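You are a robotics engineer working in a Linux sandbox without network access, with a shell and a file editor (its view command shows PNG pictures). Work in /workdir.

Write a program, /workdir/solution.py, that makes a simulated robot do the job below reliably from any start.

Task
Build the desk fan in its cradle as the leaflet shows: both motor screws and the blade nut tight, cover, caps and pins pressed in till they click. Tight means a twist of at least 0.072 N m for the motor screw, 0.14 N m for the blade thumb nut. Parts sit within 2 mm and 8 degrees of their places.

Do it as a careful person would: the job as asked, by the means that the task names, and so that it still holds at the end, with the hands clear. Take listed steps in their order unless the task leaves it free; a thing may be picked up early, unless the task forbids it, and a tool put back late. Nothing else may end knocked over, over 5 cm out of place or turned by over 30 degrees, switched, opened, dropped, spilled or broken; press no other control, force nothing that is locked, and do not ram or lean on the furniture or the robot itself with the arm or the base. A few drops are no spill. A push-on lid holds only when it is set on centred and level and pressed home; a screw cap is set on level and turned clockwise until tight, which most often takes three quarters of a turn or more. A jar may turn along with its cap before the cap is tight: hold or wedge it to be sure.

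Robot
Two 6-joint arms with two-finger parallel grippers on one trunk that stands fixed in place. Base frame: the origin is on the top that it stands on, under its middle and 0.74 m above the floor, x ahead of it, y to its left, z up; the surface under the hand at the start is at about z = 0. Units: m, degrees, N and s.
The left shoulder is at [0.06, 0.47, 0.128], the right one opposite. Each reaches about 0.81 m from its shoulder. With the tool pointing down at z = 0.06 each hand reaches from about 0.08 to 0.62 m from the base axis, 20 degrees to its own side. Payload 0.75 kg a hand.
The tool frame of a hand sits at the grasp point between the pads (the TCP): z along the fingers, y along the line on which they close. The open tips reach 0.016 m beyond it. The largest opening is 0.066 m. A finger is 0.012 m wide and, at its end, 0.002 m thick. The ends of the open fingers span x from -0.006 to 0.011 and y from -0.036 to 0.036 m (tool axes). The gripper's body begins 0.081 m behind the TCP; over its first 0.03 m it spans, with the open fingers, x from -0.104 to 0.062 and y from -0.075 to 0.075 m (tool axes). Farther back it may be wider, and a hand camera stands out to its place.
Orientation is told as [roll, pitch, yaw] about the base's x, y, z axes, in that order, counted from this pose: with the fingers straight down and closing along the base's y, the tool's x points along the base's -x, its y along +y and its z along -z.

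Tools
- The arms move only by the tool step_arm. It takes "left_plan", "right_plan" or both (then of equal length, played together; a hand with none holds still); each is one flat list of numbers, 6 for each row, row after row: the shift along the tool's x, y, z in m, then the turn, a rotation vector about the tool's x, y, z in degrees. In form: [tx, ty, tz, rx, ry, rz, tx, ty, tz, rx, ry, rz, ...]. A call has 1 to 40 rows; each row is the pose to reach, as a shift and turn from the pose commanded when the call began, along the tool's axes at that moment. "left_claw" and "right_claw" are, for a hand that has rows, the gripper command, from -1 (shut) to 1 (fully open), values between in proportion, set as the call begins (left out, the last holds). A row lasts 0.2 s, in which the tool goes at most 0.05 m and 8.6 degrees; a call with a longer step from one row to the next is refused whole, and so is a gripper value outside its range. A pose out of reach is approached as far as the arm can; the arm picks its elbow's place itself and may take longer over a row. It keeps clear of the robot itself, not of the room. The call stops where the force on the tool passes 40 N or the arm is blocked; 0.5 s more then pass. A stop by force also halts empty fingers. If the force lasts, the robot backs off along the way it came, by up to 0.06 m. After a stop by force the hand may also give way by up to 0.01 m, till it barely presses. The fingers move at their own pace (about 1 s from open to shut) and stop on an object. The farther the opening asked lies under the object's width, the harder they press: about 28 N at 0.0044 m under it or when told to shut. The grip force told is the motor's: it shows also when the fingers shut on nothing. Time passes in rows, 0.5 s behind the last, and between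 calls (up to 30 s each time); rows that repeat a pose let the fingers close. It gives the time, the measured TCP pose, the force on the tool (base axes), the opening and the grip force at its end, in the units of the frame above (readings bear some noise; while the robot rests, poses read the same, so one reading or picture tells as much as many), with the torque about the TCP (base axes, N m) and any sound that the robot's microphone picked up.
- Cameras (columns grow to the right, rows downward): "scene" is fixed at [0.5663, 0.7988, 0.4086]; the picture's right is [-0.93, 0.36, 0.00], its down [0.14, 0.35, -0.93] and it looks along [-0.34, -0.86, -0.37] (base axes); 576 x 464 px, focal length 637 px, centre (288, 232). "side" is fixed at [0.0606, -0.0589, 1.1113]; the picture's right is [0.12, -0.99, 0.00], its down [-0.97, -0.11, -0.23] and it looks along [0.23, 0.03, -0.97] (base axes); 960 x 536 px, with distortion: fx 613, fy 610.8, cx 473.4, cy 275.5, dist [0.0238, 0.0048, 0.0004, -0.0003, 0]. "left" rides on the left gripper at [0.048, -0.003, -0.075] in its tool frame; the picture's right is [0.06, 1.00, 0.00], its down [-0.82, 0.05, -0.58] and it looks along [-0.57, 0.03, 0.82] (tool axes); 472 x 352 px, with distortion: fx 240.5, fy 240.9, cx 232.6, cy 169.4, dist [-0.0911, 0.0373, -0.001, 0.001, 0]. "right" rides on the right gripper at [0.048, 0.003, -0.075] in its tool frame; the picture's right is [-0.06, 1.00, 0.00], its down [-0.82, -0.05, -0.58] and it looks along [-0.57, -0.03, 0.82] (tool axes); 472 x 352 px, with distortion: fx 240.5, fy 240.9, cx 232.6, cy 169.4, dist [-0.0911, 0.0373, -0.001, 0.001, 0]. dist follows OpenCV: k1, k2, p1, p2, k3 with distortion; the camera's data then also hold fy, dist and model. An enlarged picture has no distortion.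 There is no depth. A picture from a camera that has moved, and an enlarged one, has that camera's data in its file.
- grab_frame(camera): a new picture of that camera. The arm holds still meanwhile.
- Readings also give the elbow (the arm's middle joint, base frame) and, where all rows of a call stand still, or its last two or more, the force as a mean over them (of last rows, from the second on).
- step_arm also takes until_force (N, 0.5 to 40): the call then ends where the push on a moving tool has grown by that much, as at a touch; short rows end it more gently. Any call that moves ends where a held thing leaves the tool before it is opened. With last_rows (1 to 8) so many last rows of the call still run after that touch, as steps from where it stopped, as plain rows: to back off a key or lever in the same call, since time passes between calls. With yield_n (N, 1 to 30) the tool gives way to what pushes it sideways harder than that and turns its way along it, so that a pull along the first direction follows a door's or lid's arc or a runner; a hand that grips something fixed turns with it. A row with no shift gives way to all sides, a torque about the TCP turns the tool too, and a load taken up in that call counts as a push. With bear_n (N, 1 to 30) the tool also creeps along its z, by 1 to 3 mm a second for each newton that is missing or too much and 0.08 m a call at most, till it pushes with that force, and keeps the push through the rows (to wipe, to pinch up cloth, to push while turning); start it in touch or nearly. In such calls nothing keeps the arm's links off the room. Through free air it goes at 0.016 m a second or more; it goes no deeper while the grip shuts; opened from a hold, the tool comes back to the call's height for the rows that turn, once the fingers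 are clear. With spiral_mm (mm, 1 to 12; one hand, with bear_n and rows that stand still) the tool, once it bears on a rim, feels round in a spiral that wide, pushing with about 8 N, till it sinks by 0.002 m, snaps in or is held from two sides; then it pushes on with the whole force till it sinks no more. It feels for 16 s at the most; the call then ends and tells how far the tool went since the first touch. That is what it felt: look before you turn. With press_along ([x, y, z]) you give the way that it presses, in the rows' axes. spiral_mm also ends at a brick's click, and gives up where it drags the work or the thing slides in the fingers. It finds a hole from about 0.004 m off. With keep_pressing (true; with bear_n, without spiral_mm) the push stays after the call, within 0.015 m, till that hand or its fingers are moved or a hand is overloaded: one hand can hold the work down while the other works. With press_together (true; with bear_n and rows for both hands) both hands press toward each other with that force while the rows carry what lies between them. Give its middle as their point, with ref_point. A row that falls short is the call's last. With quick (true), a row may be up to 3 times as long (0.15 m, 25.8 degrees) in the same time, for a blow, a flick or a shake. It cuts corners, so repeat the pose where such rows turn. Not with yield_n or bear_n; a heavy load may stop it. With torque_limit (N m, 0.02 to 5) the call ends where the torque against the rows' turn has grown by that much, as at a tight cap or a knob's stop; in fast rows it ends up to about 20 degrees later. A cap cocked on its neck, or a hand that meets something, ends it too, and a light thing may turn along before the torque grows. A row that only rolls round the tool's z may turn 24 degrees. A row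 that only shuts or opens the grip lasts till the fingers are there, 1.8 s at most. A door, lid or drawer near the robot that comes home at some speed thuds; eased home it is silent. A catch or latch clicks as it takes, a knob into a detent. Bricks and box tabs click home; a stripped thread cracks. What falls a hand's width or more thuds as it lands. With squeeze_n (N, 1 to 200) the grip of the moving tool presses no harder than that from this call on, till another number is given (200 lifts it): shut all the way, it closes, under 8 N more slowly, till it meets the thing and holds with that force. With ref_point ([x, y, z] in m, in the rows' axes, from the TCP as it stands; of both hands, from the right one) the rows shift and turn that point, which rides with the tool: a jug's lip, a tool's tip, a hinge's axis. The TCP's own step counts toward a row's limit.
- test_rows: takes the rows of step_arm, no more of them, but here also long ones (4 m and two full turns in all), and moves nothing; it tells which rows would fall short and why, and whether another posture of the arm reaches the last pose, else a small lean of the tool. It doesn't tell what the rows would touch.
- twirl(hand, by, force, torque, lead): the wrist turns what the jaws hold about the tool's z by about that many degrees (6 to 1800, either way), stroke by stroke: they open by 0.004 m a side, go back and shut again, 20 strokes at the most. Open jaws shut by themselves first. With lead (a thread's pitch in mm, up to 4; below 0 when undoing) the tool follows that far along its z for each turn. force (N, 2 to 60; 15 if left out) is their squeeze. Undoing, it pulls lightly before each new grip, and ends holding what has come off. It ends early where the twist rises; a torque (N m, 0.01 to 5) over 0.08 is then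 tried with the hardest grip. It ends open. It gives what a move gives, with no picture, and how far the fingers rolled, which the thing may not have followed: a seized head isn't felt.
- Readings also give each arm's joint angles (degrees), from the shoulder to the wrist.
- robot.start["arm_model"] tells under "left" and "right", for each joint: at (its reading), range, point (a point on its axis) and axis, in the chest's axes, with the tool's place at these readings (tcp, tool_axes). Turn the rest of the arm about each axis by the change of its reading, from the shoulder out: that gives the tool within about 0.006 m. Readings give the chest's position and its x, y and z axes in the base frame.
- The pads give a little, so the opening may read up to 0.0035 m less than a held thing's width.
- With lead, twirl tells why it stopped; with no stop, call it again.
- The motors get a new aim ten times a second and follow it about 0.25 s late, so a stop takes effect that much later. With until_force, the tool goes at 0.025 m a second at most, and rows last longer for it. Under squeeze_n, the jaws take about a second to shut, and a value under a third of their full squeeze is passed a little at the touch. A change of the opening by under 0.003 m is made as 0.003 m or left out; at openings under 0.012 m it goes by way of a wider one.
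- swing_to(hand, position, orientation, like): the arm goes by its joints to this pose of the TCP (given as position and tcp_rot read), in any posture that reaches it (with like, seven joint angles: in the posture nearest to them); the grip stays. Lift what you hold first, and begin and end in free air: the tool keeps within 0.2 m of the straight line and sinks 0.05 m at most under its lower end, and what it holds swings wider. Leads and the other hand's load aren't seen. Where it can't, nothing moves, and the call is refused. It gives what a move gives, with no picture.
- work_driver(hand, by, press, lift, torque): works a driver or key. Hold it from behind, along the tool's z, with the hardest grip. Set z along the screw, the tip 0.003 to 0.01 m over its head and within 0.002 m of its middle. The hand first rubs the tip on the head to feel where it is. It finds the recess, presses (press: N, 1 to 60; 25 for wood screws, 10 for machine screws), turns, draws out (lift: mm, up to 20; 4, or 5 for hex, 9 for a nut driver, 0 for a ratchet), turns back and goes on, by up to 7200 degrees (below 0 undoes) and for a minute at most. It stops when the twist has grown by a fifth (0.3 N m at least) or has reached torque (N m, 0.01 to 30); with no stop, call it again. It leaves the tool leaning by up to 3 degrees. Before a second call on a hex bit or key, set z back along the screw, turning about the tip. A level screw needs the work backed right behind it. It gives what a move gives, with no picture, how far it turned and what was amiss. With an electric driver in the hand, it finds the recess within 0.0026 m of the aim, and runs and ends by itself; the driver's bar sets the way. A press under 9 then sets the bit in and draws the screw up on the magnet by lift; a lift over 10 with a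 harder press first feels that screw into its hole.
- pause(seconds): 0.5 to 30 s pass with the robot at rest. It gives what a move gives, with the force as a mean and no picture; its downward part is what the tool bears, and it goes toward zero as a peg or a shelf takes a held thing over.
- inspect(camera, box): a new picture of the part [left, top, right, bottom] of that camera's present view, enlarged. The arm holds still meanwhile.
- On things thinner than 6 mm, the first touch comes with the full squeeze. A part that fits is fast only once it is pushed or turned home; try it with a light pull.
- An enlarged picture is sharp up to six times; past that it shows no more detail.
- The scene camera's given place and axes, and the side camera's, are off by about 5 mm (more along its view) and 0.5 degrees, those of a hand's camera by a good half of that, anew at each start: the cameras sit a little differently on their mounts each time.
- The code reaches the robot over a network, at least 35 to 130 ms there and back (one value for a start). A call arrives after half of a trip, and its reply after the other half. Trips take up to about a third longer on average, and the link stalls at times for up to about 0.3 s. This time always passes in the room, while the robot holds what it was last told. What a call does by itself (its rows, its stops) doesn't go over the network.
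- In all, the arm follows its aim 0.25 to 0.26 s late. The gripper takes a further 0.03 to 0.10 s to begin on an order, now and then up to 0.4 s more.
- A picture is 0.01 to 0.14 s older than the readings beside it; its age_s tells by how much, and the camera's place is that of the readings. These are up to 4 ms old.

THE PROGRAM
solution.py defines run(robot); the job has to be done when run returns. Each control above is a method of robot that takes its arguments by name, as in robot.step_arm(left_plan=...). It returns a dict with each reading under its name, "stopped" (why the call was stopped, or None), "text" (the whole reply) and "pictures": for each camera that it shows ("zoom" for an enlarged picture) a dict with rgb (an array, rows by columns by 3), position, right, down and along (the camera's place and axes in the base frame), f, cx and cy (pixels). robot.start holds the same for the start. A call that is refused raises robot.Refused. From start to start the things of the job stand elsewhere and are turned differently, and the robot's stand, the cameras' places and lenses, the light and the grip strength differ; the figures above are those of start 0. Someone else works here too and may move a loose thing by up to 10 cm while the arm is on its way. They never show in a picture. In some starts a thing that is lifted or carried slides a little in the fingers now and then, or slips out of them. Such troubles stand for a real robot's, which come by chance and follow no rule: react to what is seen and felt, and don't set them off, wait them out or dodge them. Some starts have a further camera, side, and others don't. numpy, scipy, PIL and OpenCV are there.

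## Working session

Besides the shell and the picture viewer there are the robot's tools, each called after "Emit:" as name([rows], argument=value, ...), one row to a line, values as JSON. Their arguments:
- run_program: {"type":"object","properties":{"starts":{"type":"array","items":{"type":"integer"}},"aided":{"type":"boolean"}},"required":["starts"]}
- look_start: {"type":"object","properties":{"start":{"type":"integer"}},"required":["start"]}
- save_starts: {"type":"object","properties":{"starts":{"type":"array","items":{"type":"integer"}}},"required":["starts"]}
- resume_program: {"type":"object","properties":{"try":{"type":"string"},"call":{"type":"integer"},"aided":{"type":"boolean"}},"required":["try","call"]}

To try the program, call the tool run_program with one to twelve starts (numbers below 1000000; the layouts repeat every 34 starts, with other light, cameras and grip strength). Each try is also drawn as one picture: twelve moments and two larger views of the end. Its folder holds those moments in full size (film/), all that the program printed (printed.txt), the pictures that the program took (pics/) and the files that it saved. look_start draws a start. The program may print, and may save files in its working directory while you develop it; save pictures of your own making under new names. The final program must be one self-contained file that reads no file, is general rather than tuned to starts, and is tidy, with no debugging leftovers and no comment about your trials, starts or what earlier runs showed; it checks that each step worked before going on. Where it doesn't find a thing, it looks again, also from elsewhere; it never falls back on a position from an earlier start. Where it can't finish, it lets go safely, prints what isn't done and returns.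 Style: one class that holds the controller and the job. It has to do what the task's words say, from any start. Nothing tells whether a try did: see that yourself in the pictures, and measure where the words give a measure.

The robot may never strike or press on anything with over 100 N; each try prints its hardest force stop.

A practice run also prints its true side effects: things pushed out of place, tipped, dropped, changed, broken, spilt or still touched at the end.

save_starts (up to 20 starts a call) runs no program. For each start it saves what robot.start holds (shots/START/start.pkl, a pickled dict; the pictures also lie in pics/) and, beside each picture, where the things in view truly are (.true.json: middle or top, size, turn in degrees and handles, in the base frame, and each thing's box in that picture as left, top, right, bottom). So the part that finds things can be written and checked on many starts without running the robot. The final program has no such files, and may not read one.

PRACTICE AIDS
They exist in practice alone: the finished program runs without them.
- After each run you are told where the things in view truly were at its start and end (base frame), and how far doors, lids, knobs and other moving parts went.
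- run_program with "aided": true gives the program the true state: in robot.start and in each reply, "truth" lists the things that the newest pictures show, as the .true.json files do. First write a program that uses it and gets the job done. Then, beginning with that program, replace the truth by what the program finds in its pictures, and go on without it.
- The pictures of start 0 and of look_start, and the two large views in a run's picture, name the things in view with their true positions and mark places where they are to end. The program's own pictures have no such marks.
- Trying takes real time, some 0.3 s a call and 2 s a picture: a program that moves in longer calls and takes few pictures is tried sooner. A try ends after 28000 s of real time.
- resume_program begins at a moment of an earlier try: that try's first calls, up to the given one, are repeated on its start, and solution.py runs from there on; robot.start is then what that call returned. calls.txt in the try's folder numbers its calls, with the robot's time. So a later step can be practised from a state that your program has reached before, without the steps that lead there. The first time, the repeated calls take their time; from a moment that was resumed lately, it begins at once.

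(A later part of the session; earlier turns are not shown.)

```bash
cd /workdir; cat > /tmp/a.py <<'EOF'
import json,glob,pickle,os
import numpy as np
for s in range(24):
    p=pickle.load(open(f'shots/{s}/start.pkl','rb'))
    f=sorted(glob.glob(f'shots/{s}/pics/*.true.json'))
    t=json.load(open(f[0]))['things']
    print('START',s,len(p['pictures']), np.round(p['pictures']['scene']['position'],2), np.round(p['pictures']['side']['position'],2) if 'side' in p['pictures'] else None)
    print('   ',';'.join(f"{x['name'].split()[-2][:1]}{x['name'].split()[-1][:4]} {x['centre'][0]*1000:.0f},{x['centre'][1]*1000:.0f},{x['centre'][2]*1000:.0f} y{x.get('yaw',-999):.0f}"+(f" t{x.get('tilt')}" if x.get('tilt') else '') for x in t))
EOF
python3 /tmp/a.py
```

```text
START 0 4 [0.57 0.8  0.41] [ 0.06 -0.06  1.11]
    fhous 263,192,24 y101;emoto 438,160,23 y-11;froto 535,-416,5 y44;bpack 534,258,9 y134;sboar 357,-207,14 y14;fguar 134,-222,14 y123;mscre 450,55,30 y0;mscre 450,15,30 y0;ppin 408,-69,5 y146 t80;ppin 311,-96,13 y-54 t80;ppin 332,-3,13 y149 t80;ppin 439,-101,11 y-13 t80;tnut 415,104,7 y-22;bcove 307,-406,10 y6;wcap 199,-360,7 y158;hcap 194,-486,5 y43
START 1 4 [-0.38  0.64  0.41] [ 0.25 -0.16  1.2 ]
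    fhous 197,221,24 y-19;emoto 348,182,23 y-71;froto 570,-429,5 y65;bpack 546,350,9 y100;sboar 336,-227,14 y-30;fguar 209,-287,14 y-11;ppin 477,-142,8 y115 t95;ppin 188,-44,5 y44 t80;ppin 416,-31,5 y-124 t80;ppin 384,-469,5 y9 t80;tnut 481,251,7 y-35;bcove 238,-506,10 y38;wcap 475,-211,7 y-153;hcap 411,-257,5 y-68;cscre 312,379,159 y0;ro 312,374,108 y-999
START 2 4 [-0.3   0.52  0.54] [ 0.44 -0.19  1.09]
    fhous 214,204,24 y5;emoto 487,270,23 y-60;froto 463,-356,5 y-3;bpack 351,125,9 y-19;sboar 402,-189,14 y-28;fguar 164,-274,14 y139;mscre 450,55,30 y0;ppin 465,121,5 y151 t80;ppin 468,-167,8 y-153 t64;ppin 464,156,5 y-89 t80;ppin 409,-243,5 y22 t80;tnut 384,201,7 y-156;bcove 313,-458,10 y-84;wcap 203,-527,7 y68;hcap 564,-353,5 y19;cscre 312,379,159 y0
START 3 4 [0.4  0.82 0.58] [ 0.01 -0.04  1.13]
    fhous 245,151,24 y-88;emoto 226,296,23 y30;froto 548,-392,5 y161;bpack 511,302,9 y45;sboar 93,-159,14 y66;fguar 260,-266,14 y1;mscre 400,55,30 y0;mscre 400,15,30 y0;ppin 374,-239,5 y40 t80;ppin 343,-169,5 y-103 t80;ppin 291,16,13 y-44 t80;ppin 465,-358,5 y-68 t80;tnut 416,192,7 y-46;bcove 267,-400,10 y0;hcap 391,-377,5 y110;cscre 262,379,159 y0
START 4 4 [-0.35  0.54  0.56] [ 0.17 -0.25  1.51]
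    fhous 255,249,24 y52;emoto 213,5,23 y113;froto 503,-311,5 y28;bpack 431,301,9 y33;sboar 115,-357,14 y12;fguar 320,-301,14 y-87;mscre 450,105,30 y0;mscre 450,65,30 y0;ppin 387,-179,5 y-43 t80;ppin 313,-60,13 y67 t80;ppin 213,-162,5 y-69 t80;ppin 466,215,5 y54 t80;tnut 428,187,7 y115;bcove 500,-484,10 y-109;wcap 312,-473,7 y66;hcap 214,-469,5 y53
START 5 4 [0.61 0.72 0.53] [0.07 0.49 0.9 ]
    fhous 185,204,24 y61;emoto 203,-15,23 y95;froto 533,-358,5 y110;bpack 549,274,9 y50;sboar 397,-226,14 y-54;fguar 136,-197,14 y-141;mscre 450,55,30 y0;mscre 450,15,30 y0;ppin 272,-40,13 y-72 t80;ppin 318,-262,5 y-94 t80;ppin 453,-278,5 y177 t80;ppin 327,-295,5 y-84 t80;tnut 446,133,7 y83;bcove 208,-532,10 y-120;wcap 359,-491,7 y-148;hcap 348,-405,5 y-113
START 6 4 [-0.42  0.6   0.38] [0.18 0.09 1.53]
    fhous 254,204,24 y21;emoto 475,242,23 y-55;froto 552,-421,5 y166;bpack 518,380,9 y-119;sboar 403,-409,14 y-91;fguar 335,-299,14 y0;mscre 450,55,30 y0;mscre 450,15,30 y0;ppin 546,-361,5 y-104 t80;ppin 266,-107,13 y-55 t80;ppin 510,-306,5 y-153 t80;ppin 480,66,7 y68 t93;tnut 598,221,7 y-79;bcove 233,-463,10 y126;wcap 444,-285,7 y-173;hcap 120,-175,5 y153
START 7 4 [-0.35  0.57  0.54] [-0.18 -0.37  1.42]
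    fhous 124,182,24 y119;emoto 558,288,23 y123;froto 535,-413,5 y-104;bpack 388,213,9 y-7;sboar 366,-286,14 y156;fguar 197,-253,14 y180;mscre 450,55,30 y0;ppin 334,169,5 y-44 t80;ppin 500,-320,5 y47 t80;ppin 405,155,5 y95 t80;ppin 403,-385,16 y-125 t80;tnut 320,252,7 y-161;bcove 265,-422,10 y147;wcap 319,-542,7 y106;hcap 407,-386,5 y-126;cscre 312,379,159 y0
START 8 4 [-0.62  0.86  0.55] [ 0.38 -0.06  1.2 ]
    fhous 235,213,24 y-25;emoto 422,210,23 y-159;froto 501,-493,5 y-25;bpack 553,310,9 y102;sboar 390,-300,14 y48;fguar 154,-231,14 y-39;mscre 450,55,30 y0;ppin 437,307,5 y142 t80;ppin 532,-294,5 y-130 t80;ppin 462,-30,11 y175 t80;ppin 355,-42,13 y-121 t80;tnut 499,273,7 y-91;bcove 265,-386,10 y-1;wcap 243,-453,7 y-9;hcap 322,-232,5 y-62;cscre 312,379,159 y0
START 9 4 [-0.3   0.64  0.52] [ 0.23 -0.07  1.2 ]
    fhous 209,194,24 y-156;emoto 373,221,23 y82;froto 564,-453,5 y57;bpack 620,205,9 y-164;sboar 434,-214,14 y70;fguar 165,-250,14 y78;mscre 450,55,30 y0;mscre 450,15,30 y0;ppin 419,-50,5 y1 t80;ppin 200,-10,5 y-106 t80;ppin 350,-14,13 y88 t80;ppin 580,-310,5 y116 t80;tnut 492,166,7 y-122;bcove 204,-443,10 y97;wcap 295,-403,7 y-34;hcap 329,-306,5 y135
START 10 4 [-0.37  0.62  0.48] [ 0.2  -0.34  1.51]
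    fhous 111,178,24 y55;emoto 297,148,23 y138;froto 567,-328,5 y7;bpack 492,356,9 y68;sboar 445,-206,14 y27;fguar 249,-258,14 y151;mscre 450,55,30 y0;ppin 276,-92,13 y-21 t80;ppin 453,-124,11 y138 t80;ppin 482,-378,5 y-120 t80;ppin 388,-190,5 y133 t80;tnut 397,255,7 y118;bcove 306,-412,10 y-4;wcap 437,-565,7 y-23;hcap 188,-440,5 y81;cscre 314,383,159 y-9 t2
START 11 4 [-0.44  0.56  0.55] [0.35 0.14 1.14]
    fhous 95,213,24 y123;emoto 320,202,23 y-35;froto 489,-340,5 y-30;bpack 427,284,9 y-51;sboar 16,-260,14 y110;fguar 167,-180,14 y153;mscre 400,105,30 y0;ppin 450,349,5 y-105 t80;ppin 176,-68,5 y-142 t80;ppin 295,66,13 y64 t80;ppin 357,8,5 y-165 t80;tnut 458,374,7 y140;bcove 254,-387,10 y-2;wcap 233,-478,7 y106;hcap 404,-523,5 y5;cscre 262,429,159 y0
START 12 4 [0.38 0.88 0.41] [-0.1  -0.09  1.49]
    fhous 157,159,24 y-12;emoto 389,161,23 y23;froto 491,-350,5 y-3;bpack 531,337,9 y3;sboar 562,-462,14 y-160;fguar 274,-260,14 y-116;mscre 450,55,30 y0;mscre 450,15,30 y0;ppin 463,-335,9 y179 t100;ppin 201,-105,5 y59 t80;ppin 197,-13,5 y71 t80;ppin 332,-31,13 y16 t80;tnut 492,258,7 y41;bcove 306,-410,10 y2;wcap 315,-499,7 y-62;hcap 449,-482,5 y30
START 13 4 [-0.36  0.55  0.43] [-0.23 -0.19  1.39]
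    fhous 227,205,24 y-65;emoto 523,224,23 y7;froto 462,-426,5 y71;bpack 407,280,9 y-71;sboar 68,-233,14 y73;fguar 326,-242,14 y-175;mscre 450,15,30 y0;ppin 288,-68,13 y-118 t80;ppin 228,34,5 y-16 t80;ppin 314,26,13 y-137 t80;ppin 225,-79,5 y-25 t80;tnut 380,140,7 y111;bcove 317,-430,10 y-112;wcap 257,-552,7 y-115;hcap 191,-315,5 y143;cscre 312,379,159 y0
START 14 4 [-0.41  0.57  0.55] [0.41 0.02 1.19]
    fhous 184,202,24 y-122;emoto 497,236,23 y-103;froto 563,-457,5 y79;bpack 386,267,9 y42;sboar 472,-340,14 y28;fguar 208,-249,14 y-112;mscre 450,55,30 y0;mscre 450,15,30 y0;ppin 502,-282,5 y-46 t80;ppin 428,-38,5 y166 t80;ppin 322,-104,13 y-122 t80;ppin 351,6,13 y46 t80;tnut 508,302,7 y12;bcove 283,-431,10 y-36;wcap 417,-523,7 y62;hcap 344,-312,5 y115
START 15 4 [0.45 0.85 0.49] [-0.09 -0.29  1.48]
    fhous 285,235,24 y180;emoto 539,290,23 y-42;froto 633,-375,5 y79;bpack 469,194,9 y0;sboar 323,-399,14 y-35;fguar 317,-265,14 y0;mscre 450,55,30 y0;mscre 450,15,30 y0;ppin 470,-307,5 y44 t80;ppin 322,-43,13 y100 t80;ppin 300,-95,13 y124 t80;ppin 315,-184,5 y-71 t80;tnut 123,38,7 y-43;bcove 235,-443,10 y83;wcap 166,-196,7 y-169;hcap 483,-512,5 y135
START 16 4 [0.12 0.79 0.52] [ 0.07 -0.16  1.12]
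    fhous 249,259,24 y58;emoto 435,217,23 y-147;froto 454,-389,5 y-134;bpack 429,315,9 y-43;sboar 625,-280,14 y35;fguar 325,-208,14 y1;mscre 450,105,30 y0;mscre 450,65,30 y0;ppin 456,-309,5 y157 t80;ppin 179,27,5 y23 t80;ppin 277,7,13 y-142 t80;ppin 266,130,5 y66 t80;tnut 545,316,7 y74;bcove 238,-493,10 y-40;wcap 164,-203,7 y10;hcap 426,-516,5 y-51
START 17 4 [-0.38  0.7   0.44] [-0.12 -0.14  1.13]
    fhous 141,282,24 y89;emoto 300,265,23 y-19;froto 481,-343,5 y-87;bpack 96,79,9 y45;sboar 420,-197,14 y-53;fguar 267,-215,14 y0;mscre 400,105,30 y0;mscre 400,65,30 y0;ppin 195,-118,5 y-110 t80;ppin 487,-252,5 y-102 t80;ppin 385,-368,5 y157 t80;ppin 357,-318,5 y125 t80;tnut 503,342,7 y175;bcove 290,-439,10 y86;wcap 207,-368,7 y17;hcap 74,-336,5 y171
START 18 4 [-0.36  0.52  0.43] [ 0.42 -0.11  1.15]
    fhous 171,220,24 y97;emoto 407,176,23 y85;froto 580,-355,5 y-40;bpack 473,191,9 y108;sboar 97,-212,14 y18;fguar 323,-270,14 y10;mscre 450,55,30 y0;ppin 317,-33,13 y-139 t80;ppin 482,-167,5 y147 t80;ppin 549,-344,11 y-174 t63;ppin 502,-365,5 y82 t80;tnut 324,257,7 y-172;bcove 322,-446,10 y130;wcap 355,-579,7 y-13;hcap 199,-371,5 y81;cscre 312,379,159 y0
START 19 4 [0.44 0.81 0.54] [-0.1  -0.1   1.48]
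    fhous 224,212,24 y-2;emoto 543,279,23 y160;froto 519,-465,5 y148;bpack 448,109,9 y-26;sboar 451,-265,14 y177;fguar 333,-273,14 y1;mscre 450,55,30 y0;mscre 450,15,30 y0;ppin 211,49,5 y-140 t80;ppin 297,-63,13 y116 t80;ppin 199,-143,5 y-166 t80;ppin 279,-126,13 y-46 t80;tnut 352,122,7 y9;bcove 315,-428,10 y5;wcap 61,-185,7 y163;hcap 78,-325,5 y-170
START 20 4 [0.55 0.73 0.48] [-0.02  0.46  0.86]
    fhous 194,187,24 y42;emoto 437,285,23 y167;froto 527,-398,5 y86;bpack 381,205,9 y39;sboar 94,-307,14 y-110;fguar 314,-266,14 y4;mscre 450,55,30 y0;mscre 450,15,30 y0;ppin 466,-176,5 y-45 t80;ppin 199,-84,5 y-71 t80;ppin 458,-261,5 y-140 t80;ppin 197,-314,5 y-153 t80;tnut 479,7,7 y163;bcove 330,-403,10 y3;wcap 175,-544,7 y141;hcap 305,-501,5 y177
START 21 4 [-0.51  0.57  0.39] [0.53 0.02 1.15]
    fhous 149,233,24 y-81;emoto 483,202,23 y179;froto 510,-417,5 y157;bpack 552,329,9 y-9;sboar 322,-554,14 y82;fguar 294,-256,14 y-93;mscre 450,55,30 y0;mscre 450,15,30 y0;ppin 458,-280,5 y144 t80;ppin 440,144,5 y153 t80;ppin 377,28,13 y-164 t80;ppin 419,27,16 y116 t180;tnut 342,142,7 y-166;bcove 302,-411,10 y9;wcap 142,-340,7 y-87;hcap 210,-493,5 y-158
START 22 4 [-0.28  0.52  0.55] [-0.07 -0.19  1.43]
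    fhous 250,211,24 y-179;emoto 535,244,23 y-129;froto 562,-420,5 y97;bpack 424,183,9 y85;sboar 173,-96,14 y134;fguar 239,-290,14 y10;mscre 450,55,30 y0;ppin 425,-315,5 y-127 t80;ppin 230,-41,5 y-170 t80;ppin 566,-321,5 y130 t80;ppin 485,-451,5 y-98 t80;tnut 442,87,7 y-65;bcove 375,-459,10 y158;wcap 166,-542,7 y6;hcap 315,-566,5 y84;cscre 312,379,159 y0
START 23 4 [-0.27  0.62  0.48] [0.12 0.02 1.5 ]
    fhous 264,223,24 y14;emoto 431,160,23 y-113;froto 551,-342,5 y-1;bpack 418,316,9 y-2;sboar 366,-529,14 y-148;fguar 279,-298,14 y-90;mscre 450,55,30 y0;mscre 450,15,30 y0;ppin 259,-189,5 y-151 t80;ppin 332,-6,13 y-61 t80;ppin 481,-161,7 y71 t93;ppin 355,-397,5 y98 t80;tnut 519,294,7 y131;bcove 500,-511,10 y-165;wcap 204,-545,7 y-149;hcap 404,-260,5 y143
```

```bash
cd /workdir; mkdir -p v; cat > /tmp/m.py <<'EOF'
import pickle, numpy as np, cv2
for k in range(3):
    ims=[]
    for s in range(1+k*6,1+k*6+6):
        p=pickle.load(open(f'shots/{s}/start.pkl','rb'))
        im=p['pictures']['side']['rgb']
        im=cv2.resize(im,(800,int(800*im.shape[0]/im.shape[1])),interpolation=cv2.INTER_AREA)
        c=np.zeros((480,800,3),np.uint8); c[:min(480,im.shape[0])]=im[:480]
        cv2.putText(c,str(s),(5,25),0,0.8,(255,255,0),2)
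        ims.append(c)
    m=np.vstack([np.hstack(ims[i:i+2]) for i in (0,2,4)])
    cv2.imwrite(f'v/m{k}.png',m[:,:,::-1])
for s in range(24):
    p=pickle.load(open(f'shots/{s}/start.pkl','rb'))
    print(s,{k:(v['rgb'].shape[:2],v['f']) for k,v in p['pictures'].items()})
EOF
python3 /tmp/m.py
```

```text
0 {'scene': ((464, 576), 637.0), 'right': ((352, 472), 240.5), 'left': ((352, 472), 240.5), 'side': ((536, 960), 613.0)}
1 {'scene': ((464, 576), 525.7), 'right': ((352, 472), 240.5), 'left': ((352, 472), 240.5), 'side': ((536, 960), 457.1)}
2 {'scene': ((464, 576), 595.3), 'right': ((352, 472), 240.5), 'left': ((352, 472), 240.5), 'side': ((536, 960), 488.6)}
3 {'scene': ((464, 576), 576.1), 'right': ((352, 472), 240.5), 'left': ((352, 472), 240.5), 'side': ((536, 960), 579.4)}
4 {'scene': ((464, 576), 618.6), 'right': ((352, 472), 240.5), 'left': ((352, 472), 240.5), 'side': ((536, 960), 732.7)}
5 {'scene': ((464, 576), 506.2), 'right': ((352, 472), 240.5), 'left': ((352, 472), 240.5), 'side': ((536, 960), 610.9)}
6 {'scene': ((464, 576), 554.6), 'right': ((352, 472), 240.5), 'left': ((352, 472), 240.5), 'side': ((536, 960), 732.7)}
7 {'scene': ((464, 576), 562.2), 'right': ((352, 472), 240.5), 'left': ((352, 472), 240.5), 'side': ((536, 960), 732.7)}
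8 {'scene': ((464, 576), 637.4), 'right': ((352, 472), 240.5), 'left': ((352, 472), 240.5), 'side': ((536, 960), 616.1)}
9 {'scene': ((464, 576), 630.0), 'right': ((352, 472), 240.5), 'left': ((352, 472), 240.5), 'side': ((536, 960), 488.7)}
10 {'scene': ((464, 576), 561.2), 'right': ((352, 472), 240.5), 'left': ((352, 472), 240.5), 'side': ((536, 960), 602.9)}
11 {'scene': ((464, 576), 583.7), 'right': ((352, 472), 240.5), 'left': ((352, 472), 240.5), 'side': ((536, 960), 534.8)}
12 {'scene': ((464, 576), 603.7), 'right': ((352, 472), 240.5), 'left': ((352, 472), 240.5), 'side': ((536, 960), 732.7)}
13 {'scene': ((464, 576), 613.5), 'right': ((352, 472), 240.5), 'left': ((352, 472), 240.5), 'side': ((536, 960), 732.7)}
14 {'scene': ((464, 576), 637.4), 'right': ((352, 472), 240.5), 'left': ((352, 472), 240.5), 'side': ((536, 960), 565.4)}
15 {'scene': ((464, 576), 611.9), 'right': ((352, 472), 240.5), 'left': ((352, 472), 240.5), 'side': ((536, 960), 732.7)}
16 {'scene': ((464, 576), 608.7), 'right': ((352, 472), 240.5), 'left': ((352, 472), 240.5), 'side': ((536, 960), 681.4)}
17 {'scene': ((464, 576), 529.5), 'right': ((352, 472), 240.5), 'left': ((352, 472), 240.5), 'side': ((536, 960), 651.9)}
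18 {'scene': ((464, 576), 590.7), 'right': ((352, 472), 240.5), 'left': ((352, 472), 240.5), 'side': ((536, 960), 590.7)}
19 {'scene': ((464, 576), 590.5), 'right': ((352, 472), 240.5), 'left': ((352, 472), 240.5), 'side': ((536, 960), 732.7)}
20 {'scene': ((464, 576), 584.1), 'right': ((352, 472), 240.5), 'left': ((352, 472), 240.5), 'side': ((536, 960), 581.1)}
21 {'scene': ((464, 576), 637.4), 'right': ((352, 472), 240.5), 'left': ((352, 472), 240.5), 'side': ((536, 960), 512.5)}
22 {'scene': ((464, 576), 611.8), 'right': ((352, 472), 240.5), 'left': ((352, 472), 240.5), 'side': ((536, 960), 732.7)}
23 {'scene': ((464, 576), 637.4), 'right': ((352, 472), 240.5), 'left': ((352, 472), 240.5), 'side': ((536, 960), 732.7)}
```

View /workdir/v/m0.png

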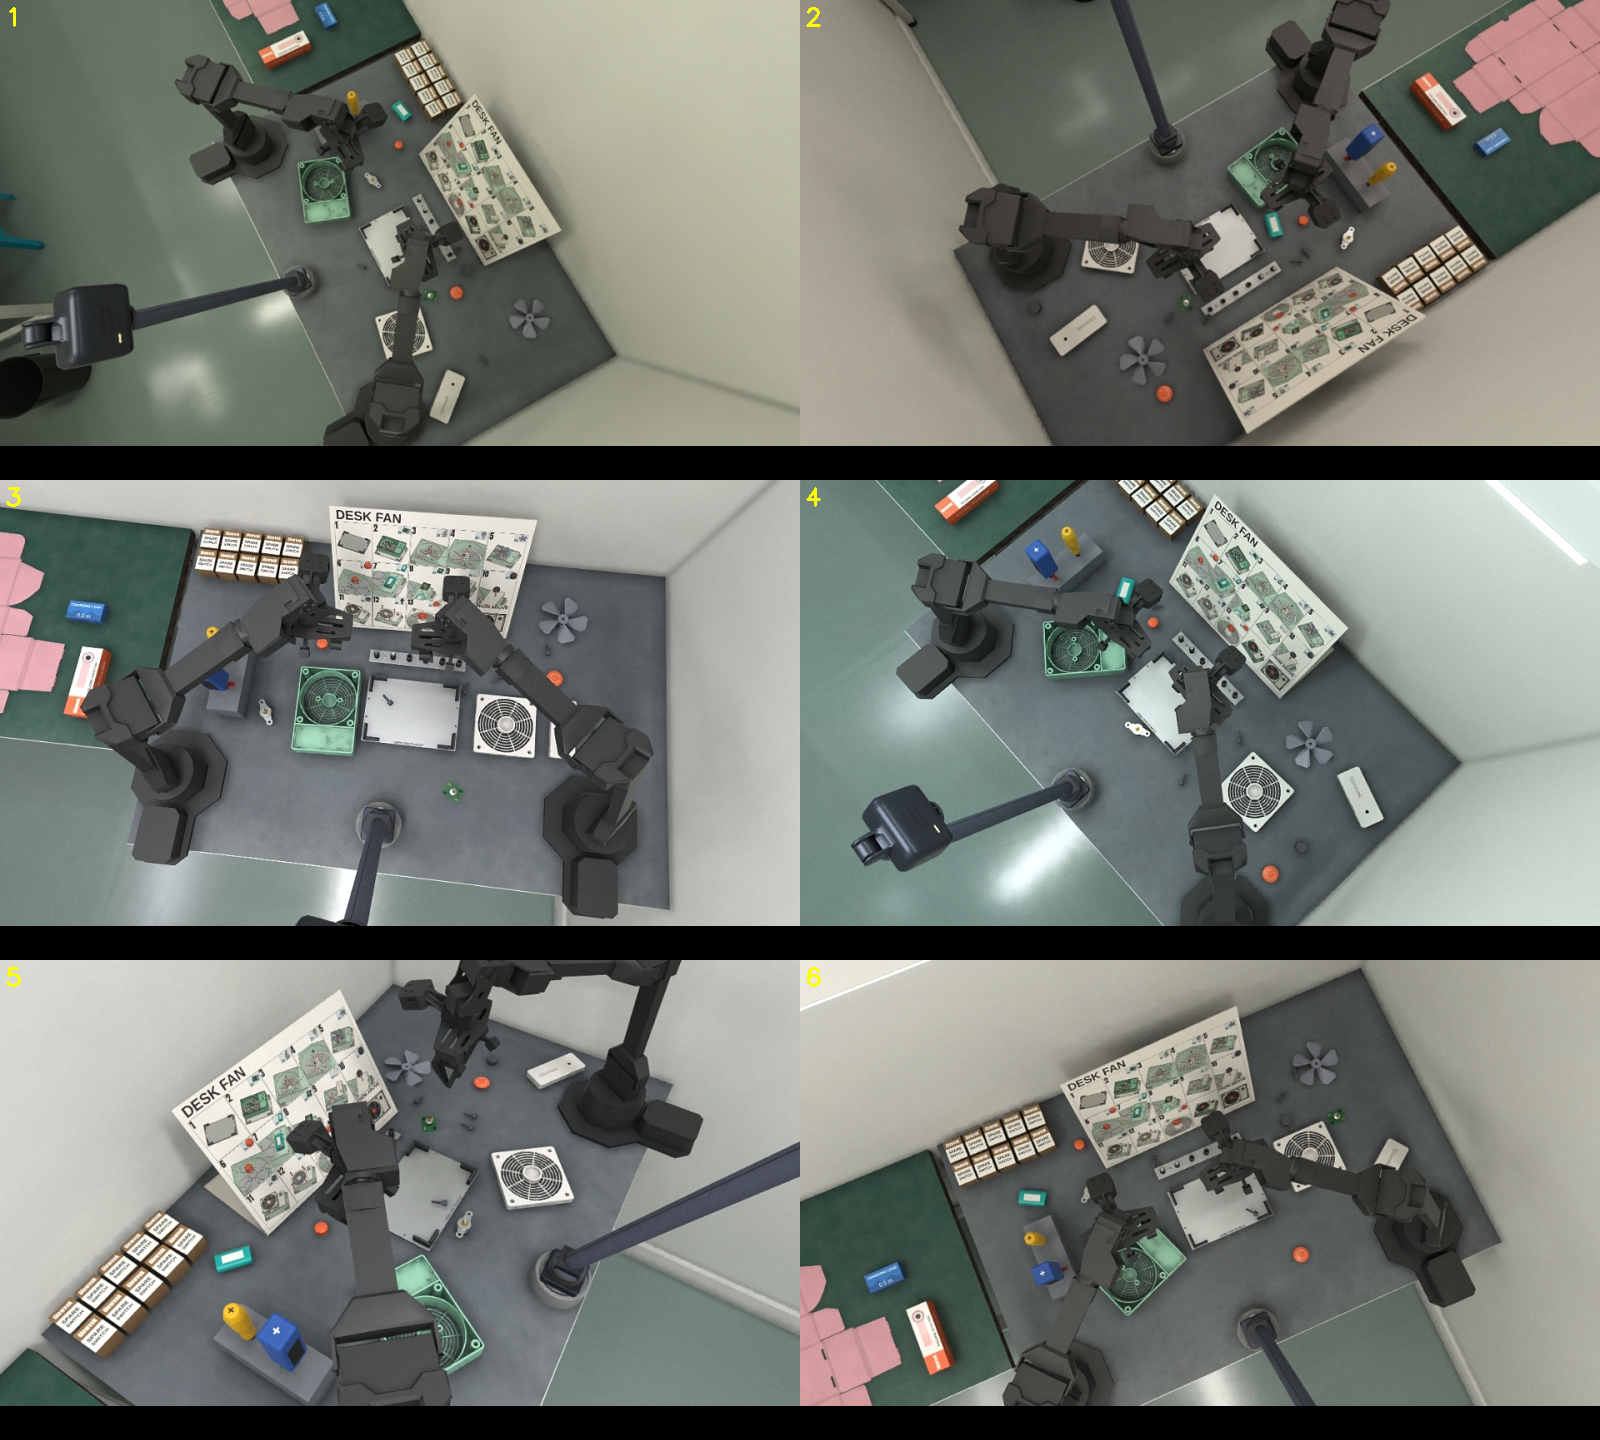

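```bash
cd /workdir; cat > solution.py <<'EOF'
import numpy as np, pickle, os, time, sys
from scipy.spatial.transform import Rotation as Rot
R0=np.diag([-1.,1,-1])
def rot(rpy): return Rot.from_euler('xyz',rpy,degrees=True).as_matrix()@R0
def run(robot):
    print(os.getcwd(), os.listdir('.'), os.path.exists('/workdir/shots'), os.cpu_count(), sys.version)
    r=robot.start
    def show(r,h,tag):
        print(tag,r['clock'],r[h+'_position'],r[h+'_tcp_rot'],r[h+'_contact_force'],r[h+'_wrist_torque'],r[h+'_joint angles'],r['stopped'],list(r.get('pictures',{})), 'wall %.2f'%(time.time()-t0))
    t0=time.time()
    h='right'
    show(r,h,'start')
    r=robot.step_arm(right_plan=[0,0,0,0,0,0]); show(r,h,'zero'); print(r['text']); print(list(r))
    for i in range(8):
        r=robot.step_arm(right_plan=[0.001,0,0,0,0,0]); show(r,h,'x+1')
    for i in range(8):
        r=robot.step_arm(right_plan=[-0.001,0,0,0,0,0]); show(r,h,'x-1')
    for i in range(8):
        r=robot.step_arm(right_plan=[0,0,0.001,0,0,0]); show(r,h,'z+1')
    for i in range(12):
        r=robot.step_arm(right_plan=[0,0,-0.001,0,0,0]); show(r,h,'z-1')
    r=robot.pause(seconds=2); show(r,h,'pause'); print(r['text'])
    r=robot.swing_to(hand='right',position=[0.3,-0.05,0.12],orientation=[0,0,0]); show(r,h,'swing'); print(r['text'])
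    r=robot.grab_frame(camera='right'); print(r['text'], list(r), time.time()-t0)
    r=robot.inspect(camera='right',box=[118,0,354,176]); print(r['text'], r['pictures']['zoom']['rgb'].shape,time.time()-t0)
    r=robot.inspect(camera='right',box=[0,0,472,352]); print(r['text'], r['pictures']['zoom']['rgb'].shape,time.time()-t0)
    r=robot.test_rows(right_plan=[0,0,0.05,0,0,0,0,0,0.05,0,0,170]); print(r)
    r=robot.step_arm(right_plan=sum([[0,0,0,0,0,8*i] for i in range(1,11)],[])); show(r,h,'turn')
    r=robot.step_arm(right_plan=sum([[0,0,0,0,0,-8*i] for i in range(1,11)],[]),right_claw=-1); show(r,h,'turn')
    r=robot.inspect(camera='right',box=[118,60,354,236]); print(r['text'], r['pictures']['zoom']['rgb'].shape,time.time()-t0)
EOF
```

```text
(no output)
```

Emit:
run_program(starts=[0])

```text
start 0: the program ran to its end; ended at 38 s after 46 calls; force stops 0; side effects: none; picture: runs/004_start0/film.png
truly, at the start (base frame, m): desk fan housing middle [0.263, 0.192, 0.024], turned 101.0 degrees; eared motor middle [0.438, 0.16, 0.023], turned -11.0 degrees; fan rotor middle [0.535, -0.416, 0.005], turned 44.0 degrees; battery pack middle [0.534, 0.258, 0.009], turned 134.0 degrees; speed board middle [0.357, -0.207, 0.014], turned 14.0 degrees; front guard middle [0.134, -0.222, 0.014], turned 123.0 degrees; motor screw middle [0.45, 0.055, 0.03], turned 0.0 degrees; motor screw middle [0.45, 0.015, 0.03], turned 0.0 degrees; push pin middle [0.408, -0.069, 0.005], turned 146.0 degrees; push pin middle [0.311, -0.096, 0.013], turned -54.0 degrees; push pin middle [0.332, -0.003, 0.013], turned 149.0 degrees; push pin middle [0.439, -0.101, 0.011], turned -13.0 degrees; blade thumb nut middle [0.415, 0.104, 0.007], turned -22.0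 degrees; battery cover middle [0.307, -0.406, 0.01], turned 6.0 degrees; speed wheel cap middle [0.199, -0.36, 0.007], turned 158.0 degrees; hub cap middle [0.194, -0.486, 0.005], turned 43.0 degrees
truly, at the end (base frame, m): desk fan housing middle [0.263, 0.192, 0.024], turned 101.0 degrees; eared motor middle [0.438, 0.16, 0.023], turned -11.0 degrees; fan rotor middle [0.535, -0.416, 0.005], turned 44.0 degrees; battery pack middle [0.534, 0.258, 0.009], turned 134.0 degrees; speed board middle [0.357, -0.207, 0.014], turned 14.0 degrees; front guard middle [0.134, -0.222, 0.014], turned 123.0 degrees; motor screw middle [0.45, 0.055, 0.03], turned 0.0 degrees; motor screw middle [0.45, 0.015, 0.03], turned 0.0 degrees; push pin middle [0.408, -0.069, 0.005], turned 146.0 degrees; push pin middle [0.311, -0.096, 0.013], turned -54.0 degrees; push pin middle [0.332, -0.003, 0.013], turned 149.0 degrees; push pin middle [0.439, -0.101, 0.011], turned -13.0 degrees; blade thumb nut middle [0.415, 0.104, 0.007], turned -22.0 degrees; battery cover middle [0.307, -0.406, 0.01], turned 6.0 degrees; speed wheel cap middle [0.199, -0.36, 0.007], turned 158.0 degrees; hub cap middle [0.194, -0.486, 0.005], turned 43.0 degrees
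9, 0.2]
left_mean force: [-0.36, 0.72, -0.28]
left_wrist_torque: [-0.03, -0.02, -0.01]
left_width: 0.066
left_finger_force: 0.1
left_joint angles: [52.4, 19.8, 0.0, 59.0, 0.0, 102.1, 52.1]
left_elbow: [0.1561, 0.345, 0.3899]
right_position: [0.3156, -0.1572, 0.2197]
right_tcp_rot: [-0.5, 0.4, 0.4]
right_contact_force: [-5.2, -5.1, -3.9]
right_mean force: [-5.11, -6.16, -4.79]
right_wrist_torque: [0.28, -0.15, 0.0]
right_width: 0.066
right_finger_force: 0.0
right_joint angles: [50.8, 9.1, 0.0, 80.0, 0.0, 91.5, 50.4]
right_elbow: [0.127, -0.3881, 0.4152]
chest position: [-0.0001, 0.0, 0.128]
chest axes: [[1.0, 0.0, 0.0], [0.0, 1.0, 0.0], [0.0, 0.0, 1.0]]
swing 32.9 [0.2975, -0.0539, 0.1134] [-1.0, 0.8, 0.2] [-5.3, -9.8, -0.5] [-0.33, 0.09, 0.03] [60.2, 26.9, 0.0, 73.8, 0.2, 80.6, 59.9] None [] wall 7.84
clock: 32.9
left_position: [0.3337, 0.1142, 0.2486]
left_tcp_rot: [0.7, 0.5, -0.3]
left_contact_force: [-0.2, 0.8, 0.2]
left_wrist_torque: [-0.03, 0.0, 0.0]
left_width: 0.066
left_finger_force: 0.1
left_joint angles: [52.4, 19.8, 0.0, 59.0, 0.0, 102.1, 52.1]
left_elbow: [0.1561, 0.345, 0.3899]
right_position: [0.2975, -0.0539, 0.1134]
right_tcp_rot: [-1.0, 0.8, 0.2]
right_contact_force: [-5.3, -9.8, -0.5]
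right_wrist_torque: [-0.33, 0.09, 0.03]
right_width: 0.066
right_finger_force: 0.2
right_joint angles: [60.2, 26.9, 0.0, 73.8, 0.2, 80.6, 59.9]
right_elbow: [0.1541, -0.3062, 0.369]
chest position: [-0.0001, 0.0, 0.128]
chest axes: [[1.0, 0.0, 0.0], [0.0, 1.0, 0.0], [0.0, 0.0, 1.0]]
taken ['stopped', 'text', 'taken', 'pictures'] 8.196488857269287
1.90 times; it has an f, cx and cy of its own (351, 472, 3) 8.4650399684906
0.95 times; it has an f, cx and cy of its own (351, 472, 3) 8.704583883285522
{'stopped': None, 'text': 'right hand would fall short: row 2 (row 2: joint 6 at its end (1 is at the shoulder); short by 0.002 m and 54.0 degrees; another posture of the arm reaches the last pose)', 'right hand would fall short': 'row 2 (row 2: joint 6 at its end (1 is at the shoulder); short by 0.002 m and 54.0 degrees; another posture of the arm reaches the last pose)', 'pictures': {}}
turn 35.8 [0.299, -0.0525, 0.113] [-0.7, -0.9, -79.9] [-4.6, -8.0, -1.7] [0.08, -0.16, 0.05] [60.2, 27.2, 0.0, 73.4, 0.0, 80.6, 140.0] None [] wall 9.22
turn 38.4 [0.2991, -0.0522, 0.113] [-0.9, 0.5, -0.3] [-3.3, -6.1, 0.9] [-0.08, -0.01, -0.02] [60.2, 27.2, 0.0, 73.3, 0.1, 80.6, 60.4] None [] wall 9.68
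1.93 times; it has an f, cx and cy of its own (351, 472, 3) 9.990596055984497
```

```bash
cd /workdir; d=$(ls -d runs/* | tail -1); cat $d/printed.txt; ls $d/pics
```

```text
/workdir/runs/004_start0 ['.link', 'solution.py', 'printed.txt', 'pics'] True 2 3.13.15 (main, Aug  5 2026, 12:25:43) [GCC 15.3.0]
start 0.0 [0.3161, -0.1572, 0.2163] [-0.5, 0.5, 0.3] [0.0, 0.0, -0.2] [0.0, -0.02, 0.0] [50.7, 9.2, 0.0, 80.6, 0.1, 91.0, 50.3] None ['scene', 'right', 'left', 'side'] wall 0.00
zero 0.8 [0.3161, -0.1574, 0.2163] [-0.5, 0.5, 0.3] [0.4, -1.6, 0.2] [0.08, 0.11, -0.01] [50.7, 9.2, 0.0, 80.6, 0.1, 91.0, 50.3] None [] wall 0.17
clock: 0.8
left_position: [0.3336, 0.1145, 0.2485]
left_tcp_rot: [0.7, 0.5, -0.2]
left_contact_force: [-4.2, 5.8, -3.8]
left_mean force: [-2.87, 3.81, -2.59]
left_wrist_torque: [-0.16, -0.06, 0.01]
left_width: 0.066
left_finger_force: 0.0
left_joint angles: [52.4, 19.7, 0.0, 59.2, 0.0, 102.0, 52.1]
left_elbow: [0.1561, 0.345, 0.3899]
right_position: [0.3161, -0.1574, 0.2163]
right_tcp_rot: [-0.5, 0.5, 0.3]
right_contact_force: [0.4, -1.6, 0.2]
right_mean force: [-0.35, -0.68, -0.48]
right_wrist_torque: [0.08, 0.11, -0.01]
right_width: 0.066
right_finger_force: 0.0
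right_joint angles: [50.7, 9.2, 0.0, 80.6, 0.1, 91.0, 50.3]
right_elbow: [0.1281, -0.3879, 0.4151]
right joints allow a turn about the tool's z of: [120.0, -220.0]
chest position: [-0.0001, 0.0, 0.128]
chest axes: [[1.0, 0.0, 0.0], [0.0, 1.0, 0.0], [0.0, 0.0, 1.0]]
['stopped', 'text', 'clock', 'left_position', 'left_tcp_rot', 'left_contact_force', 'left_mean force', 'left_wrist_torque', 'left_width', 'left_finger_force', 'left_joint angles', 'left_elbow', 'right_position', 'right_tcp_rot', 'right_contact_force', 'right_mean force', 'right_wrist_torque', 'right_width', 'right_finger_force', 'right_joint angles', 'right_elbow', "right joints allow a turn about the tool's z of", 'chest position', 'chest axes', 'pictures']
x+1 1.6 [0.3159, -0.1573, 0.2162] [-0.5, 0.5, 0.3] [3.4, 4.0, 2.8] [-0.01, 0.1, 0.01] [50.7, 9.1, 0.0, 80.6, 0.1, 91.0, 50.3] None [] wall 0.33
x+1 2.4 [0.3159, -0.1573, 0.2162] [-0.5, 0.5, 0.3] [3.0, 4.0, 2.4] [-0.01, 0.13, 0.04] [50.7, 9.1, 0.0, 80.6, 0.1, 91.0, 50.3] None [] wall 0.48
x+1 3.1 [0.3145, -0.1568, 0.2158] [-0.6, 0.5, 0.3] [6.5, 6.5, 3.0] [-0.08, 0.21, -0.02] [50.9, 9.1, 0.0, 80.7, 0.1, 91.0, 50.5] None [] wall 0.64
x+1 3.9 [0.3135, -0.1566, 0.2154] [-0.7, 0.6, 0.3] [6.1, 6.3, 3.6] [-0.08, 0.21, 0.07] [51.0, 9.1, 0.0, 80.9, 0.1, 90.9, 50.7] None [] wall 0.79
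x+1 4.7 [0.3123, -0.1564, 0.2142] [-0.8, 0.7, 0.3] [6.7, 7.9, 3.7] [-0.12, 0.28, 0.01] [51.2, 9.1, 0.0, 81.1, 0.1, 90.9, 50.8] None [] wall 0.95
x+1 5.6 [0.3107, -0.1567, 0.2126] [-1.0, 0.9, 0.3] [7.1, 8.5, 3.3] [-0.15, 0.23, 0.0] [51.3, 9.1, 0.0, 81.4, 0.1, 90.9, 51.0] None [] wall 1.12
x+1 6.4 [0.3105, -0.1566, 0.2126] [-1.0, 0.9, 0.3] [7.9, 9.8, 3.6] [-0.11, 0.21, 0.04] [51.3, 9.1, 0.0, 81.4, 0.1, 90.9, 51.0] None [] wall 1.39
x+1 7.2 [0.3094, -0.1563, 0.2122] [-1.1, 0.9, 0.3] [8.0, 10.3, 3.9] [-0.12, 0.21, 0.05] [51.5, 9.0, 0.0, 81.6, 0.1, 90.9, 51.1] None [] wall 1.54
x-1 7.9 [0.3093, -0.1563, 0.2123] [-1.1, 0.9, 0.3] [5.5, 6.7, 2.1] [-0.1, 0.23, -0.01] [51.5, 9.0, 0.0, 81.6, 0.1, 90.9, 51.2] None [] wall 1.72
x-1 8.7 [0.3093, -0.1563, 0.2123] [-1.1, 0.9, 0.3] [4.1, 5.0, 0.5] [-0.11, 0.2, 0.01] [51.5, 9.0, 0.0, 81.6, 0.1, 90.9, 51.2] None [] wall 1.89
x-1 9.5 [0.3094, -0.1563, 0.2124] [-1.0, 0.9, 0.4] [2.0, 3.5, -0.6] [-0.06, 0.11, -0.03] [51.5, 9.0, 0.0, 81.6, 0.1, 90.9, 51.1] None [] wall 2.07
x-1 10.3 [0.3101, -0.1568, 0.2127] [-1.0, 0.9, 0.4] [-2.6, -2.0, -4.3] [0.1, 0.05, 0.0] [51.4, 9.0, 0.0, 81.5, 0.1, 90.9, 51.0] None [] wall 2.23
x-1 11.1 [0.3111, -0.1573, 0.2128] [-1.0, 0.8, 0.4] [0.7, -1.2, -2.7] [-0.09, 0.21, -0.02] [51.2, 9.0, 0.0, 81.5, 0.1, 90.9, 50.8] None [] wall 2.40
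x-1 11.9 [0.3119, -0.1573, 0.2136] [-0.9, 0.7, 0.4] [-3.2, -3.9, -4.0] [0.0, 0.09, 0.0] [51.1, 9.0, 0.0, 81.3, 0.0, 90.9, 50.7] None [] wall 2.67
x-1 12.8 [0.3129, -0.1572, 0.2144] [-0.8, 0.7, 0.4] [-4.0, -5.6, -4.1] [0.03, 0.1, -0.04] [51.0, 9.0, 0.0, 81.2, 0.0, 90.9, 50.6] None [] wall 2.88
x-1 13.5 [0.3139, -0.1571, 0.2156] [-0.6, 0.5, 0.4] [-5.6, -6.1, -4.6] [0.22, -0.09, 0.0] [50.9, 9.0, 0.0, 81.0, 0.0, 90.9, 50.5] None [] wall 3.09
z+1 14.3 [0.3139, -0.1571, 0.2157] [-0.6, 0.5, 0.4] [-2.0, -3.1, -1.6] [0.0, 0.11, -0.06] [50.9, 9.0, 0.0, 80.9, 0.0, 90.9, 50.5] None [] wall 3.30
z+1 15.1 [0.314, -0.1571, 0.2157] [-0.6, 0.5, 0.4] [-0.8, 0.3, 1.5] [-0.15, 0.25, -0.01] [50.9, 9.0, 0.0, 80.9, 0.0, 90.9, 50.5] None [] wall 3.51
z+1 15.9 [0.3143, -0.1567, 0.2156] [-0.5, 0.4, 0.4] [1.3, 1.9, 3.5] [-0.23, 0.29, -0.03] [50.9, 9.0, 0.0, 80.9, 0.0, 90.7, 50.5] None [] wall 3.71
z+1 16.7 [0.3147, -0.157, 0.2146] [-0.4, 0.4, 0.4] [3.3, 3.7, 4.9] [-0.24, 0.28, -0.01] [50.9, 9.0, 0.0, 81.1, 0.0, 90.5, 50.4] None [] wall 3.91
z+1 17.5 [0.315, -0.1567, 0.2145] [-0.4, 0.3, 0.4] [1.9, 1.9, 4.5] [-0.27, 0.25, 0.0] [50.9, 9.0, 0.0, 81.1, 0.0, 90.4, 50.4] None [] wall 4.17
z+1 18.2 [0.3152, -0.1571, 0.2133] [-0.4, 0.3, 0.4] [1.8, 4.1, 3.9] [-0.21, 0.28, 0.02] [50.8, 9.0, 0.0, 81.4, 0.0, 90.2, 50.4] None [] wall 4.36
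z+1 19.0 [0.3151, -0.1572, 0.2115] [-0.4, 0.3, 0.4] [1.9, 3.1, 4.1] [-0.22, 0.27, -0.01] [50.8, 9.0, 0.0, 81.7, 0.0, 89.9, 50.4] None [] wall 4.53
z+1 19.8 [0.3153, -0.1569, 0.2114] [-0.3, 0.3, 0.4] [0.8, 1.7, 4.9] [-0.24, 0.25, 0.01] [50.8, 9.0, 0.0, 81.7, 0.0, 89.7, 50.4] None [] wall 4.73
z-1 20.6 [0.3153, -0.157, 0.2112] [-0.4, 0.3, 0.4] [2.4, 2.7, 2.9] [-0.12, 0.16, -0.01] [50.8, 9.0, 0.0, 81.8, 0.0, 89.7, 50.4] None [] wall 4.93
z-1 21.4 [0.3153, -0.157, 0.2111] [-0.4, 0.3, 0.4] [2.2, 0.9, 0.7] [0.09, 0.01, -0.01] [50.8, 9.0, 0.0, 81.8, 0.0, 89.7, 50.4] None [] wall 5.12
z-1 22.1 [0.3152, -0.1571, 0.2112] [-0.4, 0.3, 0.4] [-3.8, -5.4, -3.2] [0.33, -0.17, 0.02] [50.8, 9.0, 0.0, 81.8, 0.0, 89.8, 50.4] None [] wall 5.33
z-1 22.9 [0.3148, -0.1576, 0.2112] [-0.6, 0.4, 0.4] [-3.5, -6.0, -4.7] [0.29, -0.21, 0.03] [50.8, 9.0, 0.0, 81.8, 0.0, 90.0, 50.4] None [] wall 5.60
z-1 23.7 [0.3148, -0.1576, 0.2113] [-0.6, 0.4, 0.4] [-4.4, -3.6, -4.4] [0.31, -0.22, -0.02] [50.8, 9.0, 0.0, 81.7, 0.0, 90.0, 50.4] None [] wall 5.79
z-1 24.5 [0.3147, -0.1575, 0.212] [-0.6, 0.5, 0.4] [-5.1, -5.7, -4.6] [0.28, -0.17, 0.0] [50.8, 9.0, 0.0, 81.6, 0.0, 90.2, 50.4] None [] wall 5.97
z-1 25.3 [0.315, -0.1576, 0.2142] [-0.5, 0.4, 0.4] [-5.3, -6.1, -5.1] [0.33, -0.18, -0.02] [50.8, 9.0, 0.0, 81.1, 0.0, 90.5, 50.4] None [] wall 6.16
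z-1 26.1 [0.315, -0.1576, 0.2143] [-0.6, 0.4, 0.4] [-2.9, -4.0, -4.8] [0.32, -0.19, 0.01] [50.8, 9.0, 0.0, 81.1, 0.0, 90.6, 50.4] None [] wall 6.34
z-1 26.9 [0.3149, -0.1573, 0.2152] [-0.6, 0.5, 0.4] [-4.2, -4.9, -5.0] [0.29, -0.19, -0.01] [50.8, 9.0, 0.0, 81.0, 0.0, 90.8, 50.4] None [] wall 6.52
z-1 27.6 [0.3152, -0.1573, 0.2168] [-0.5, 0.4, 0.4] [-4.9, -5.7, -5.0] [0.32, -0.18, 0.03] [50.8, 9.0, 0.0, 80.7, 0.0, 91.0, 50.4] None [] wall 6.70
z-1 28.4 [0.3156, -0.1569, 0.2188] [-0.4, 0.3, 0.4] [-5.7, -7.1, -4.8] [0.29, -0.21, 0.02] [50.8, 9.0, 0.0, 80.2, 0.0, 91.3, 50.4] None [] wall 6.96
z-1 29.2 [0.3155, -0.1572, 0.2193] [-0.5, 0.4, 0.4] [-5.9, -6.0, -5.0] [0.29, -0.2, -0.01] [50.8, 9.1, 0.0, 80.1, 0.0, 91.5, 50.4] None [] wall 7.14
pause 31.8 [0.3156, -0.1572, 0.2197] [-0.5, 0.4, 0.4] [-5.2, -5.1, -3.9] [0.28, -0.15, 0.0] [50.8, 9.1, 0.0, 80.0, 0.0, 91.5, 50.4] None [] wall 7.60
clock: 31.8
left_position: [0.3338, 0.1142, 0.2486]
left_tcp_rot: [0.7, 0.5, -0.3]
left_contact_force: [0.1, 0.9, 0.2]
left_mean force: [-0.36, 0.72, -0.28]
left_wrist_torque: [-0.03, -0.02, -0.01]
left_width: 0.066
left_finger_force: 0.1
left_joint angles: [52.4, 19.8, 0.0, 59.0, 0.0, 102.1, 52.1]
left_elbow: [0.1561, 0.345, 0.3899]
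right_position: [0.3156, -0.1572, 0.2197]
right_tcp_rot: [-0.5, 0.4, 0.4]
right_contact_force: [-5.2, -5.1, -3.9]
right_mean force: [-5.11, -6.16, -4.79]
right_wrist_torque: [0.28, -0.15, 0.0]
right_width: 0.066
right_finger_force: 0.0
right_joint angles: [50.8, 9.1, 0.0, 80.0, 0.0, 91.5, 50.4]
right_elbow: [0.127, -0.3881, 0.4152]
chest position: [-0.0001, 0.0, 0.128]
chest axes: [[1.0, 0.0, 0.0], [0.0, 1.0, 0.0], [0.0, 0.0, 1.0]]
swing 32.9 [0.2975, -0.0539, 0.1134] [-1.0, 0.8, 0.2] [-5.3, -9.8, -0.5] [-0.33, 0.09, 0.03] [60.2, 26.9, 0.0, 73.8, 0.2, 80.6, 59.9] None [] wall 7.84
clock: 32.9
left_position: [0.3337, 0.1142, 0.2486]
left_tcp_rot: [0.7, 0.5, -0.3]
left_contact_force: [-0.2, 0.8, 0.2]
left_wrist_torque: [-0.03, 0.0, 0.0]
left_width: 0.066
left_finger_force: 0.1
left_joint angles: [52.4, 19.8, 0.0, 59.0, 0.0, 102.1, 52.1]
left_elbow: [0.1561, 0.345, 0.3899]
right_position: [0.2975, -0.0539, 0.1134]
right_tcp_rot: [-1.0, 0.8, 0.2]
right_contact_force: [-5.3, -9.8, -0.5]
right_wrist_torque: [-0.33, 0.09, 0.03]
right_width: 0.066
right_finger_force: 0.2
right_joint angles: [60.2, 26.9, 0.0, 73.8, 0.2, 80.6, 59.9]
right_elbow: [0.1541, -0.3062, 0.369]
chest position: [-0.0001, 0.0, 0.128]
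chest axes: [[1.0, 0.0, 0.0], [0.0, 1.0, 0.0], [0.0, 0.0, 1.0]]
taken ['stopped', 'text', 'taken', 'pictures'] 8.196488857269287
1.90 times; it has an f, cx and cy of its own (351, 472, 3) 8.4650399684906
0.95 times; it has an f, cx and cy of its own (351, 472, 3) 8.704583883285522
{'stopped': None, 'text': 'right hand would fall short: row 2 (row 2: joint 6 at its end (1 is at the shoulder); short by 0.002 m and 54.0 degrees; another posture of the arm reaches the last pose)', 'right hand would fall short': 'row 2 (row 2: joint 6 at its end (1 is at the shoulder); short by 0.002 m and 54.0 degrees; another posture of the arm reaches the last pose)', 'pictures': {}}
turn 35.8 [0.299, -0.0525, 0.113] [-0.7, -0.9, -79.9] [-4.6, -8.0, -1.7] [0.08, -0.16, 0.05] [60.2, 27.2, 0.0, 73.4, 0.0, 80.6, 140.0] None [] wall 9.22
turn 38.4 [0.2991, -0.0522, 0.113] [-0.9, 0.5, -0.3] [-3.3, -6.1, 0.9] [-0.08, -0.01, -0.02] [60.2, 27.2, 0.0, 73.3, 0.1, 80.6, 60.4] None [] wall 9.68
1.93 times; it has an f, cx and cy of its own (351, 472, 3) 9.990596055984497
000_left.json
000_left.png
000_right.json
000_right.png
000_scene.json
000_scene.png
000_side.json
000_side.png
046_right.json
046_right.png
047_zoom.json
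047_zoom.png
048_zoom.json
048_zoom.png
053_zoom.json
053_zoom.png
```

```bash
cd /workdir; d=$(ls -d runs/* | tail -1); cat $d/pics/047_zoom.json; echo; cat $d/pics/048_zoom.json; echo; cat $d/pics/046_right.json; python3 -c "
import cv2,numpy as np
a=[cv2.imread('$d/pics/'+n+'.png')[:351] for n in ('046_right','047_zoom','048_zoom','053_zoom')]
cv2.imwrite('v/a.png',np.vstack([np.hstack(a[:2]),np.hstack(a[2:])]))"; python3 -c "import cv2,scipy,numpy;print(cv2.__version__,scipy.__version__,numpy.__version__)"; pip list 2>/dev/null; which gcc g++ cc
```

```text
{"position": [0.2514, -0.0487, 0.1888], "right": [0.0575, 0.9982, -0.0159], "down": [0.8238, -0.0385, 0.5656], "along": [0.564, -0.0456, -0.8245], "f": 457.8, "cx": 229.6, "cy": 337.8, "age_s": 0.015}
{"position": [0.2514, -0.0487, 0.1888], "right": [0.0575, 0.9982, -0.0157], "down": [0.8238, -0.0386, 0.5656], "along": [0.5641, -0.0455, -0.8245], "f": 227.3, "cx": 233.2, "cy": 168.3, "age_s": 0.029}
{"position": [0.2514, -0.0488, 0.1887], "right": [0.0574, 0.9982, -0.0162], "down": [0.8239, -0.0382, 0.5654], "along": [0.5639, -0.0458, -0.8246], "f": 240.5, "cx": 232.6, "cy": 169.4, "fy": 240.9, "dist": [-0.0911, 0.0373, -0.001, 0.001, 0], "model": "radial", "age_s": 0.035}4.12.0 1.16.1 2.3.5which: no gcc in (/usr/local/sbin:/usr/local/bin:/usr/sbin:/usr/bin:/sbin:/bin)
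which: no g++ in (/usr/local/sbin:/usr/local/bin:/usr/sbin:/usr/bin:/sbin:/bin)
which: no cc in (/usr/local/sbin:/usr/local/bin:/usr/sbin:/usr/bin:/sbin:/bin)
```

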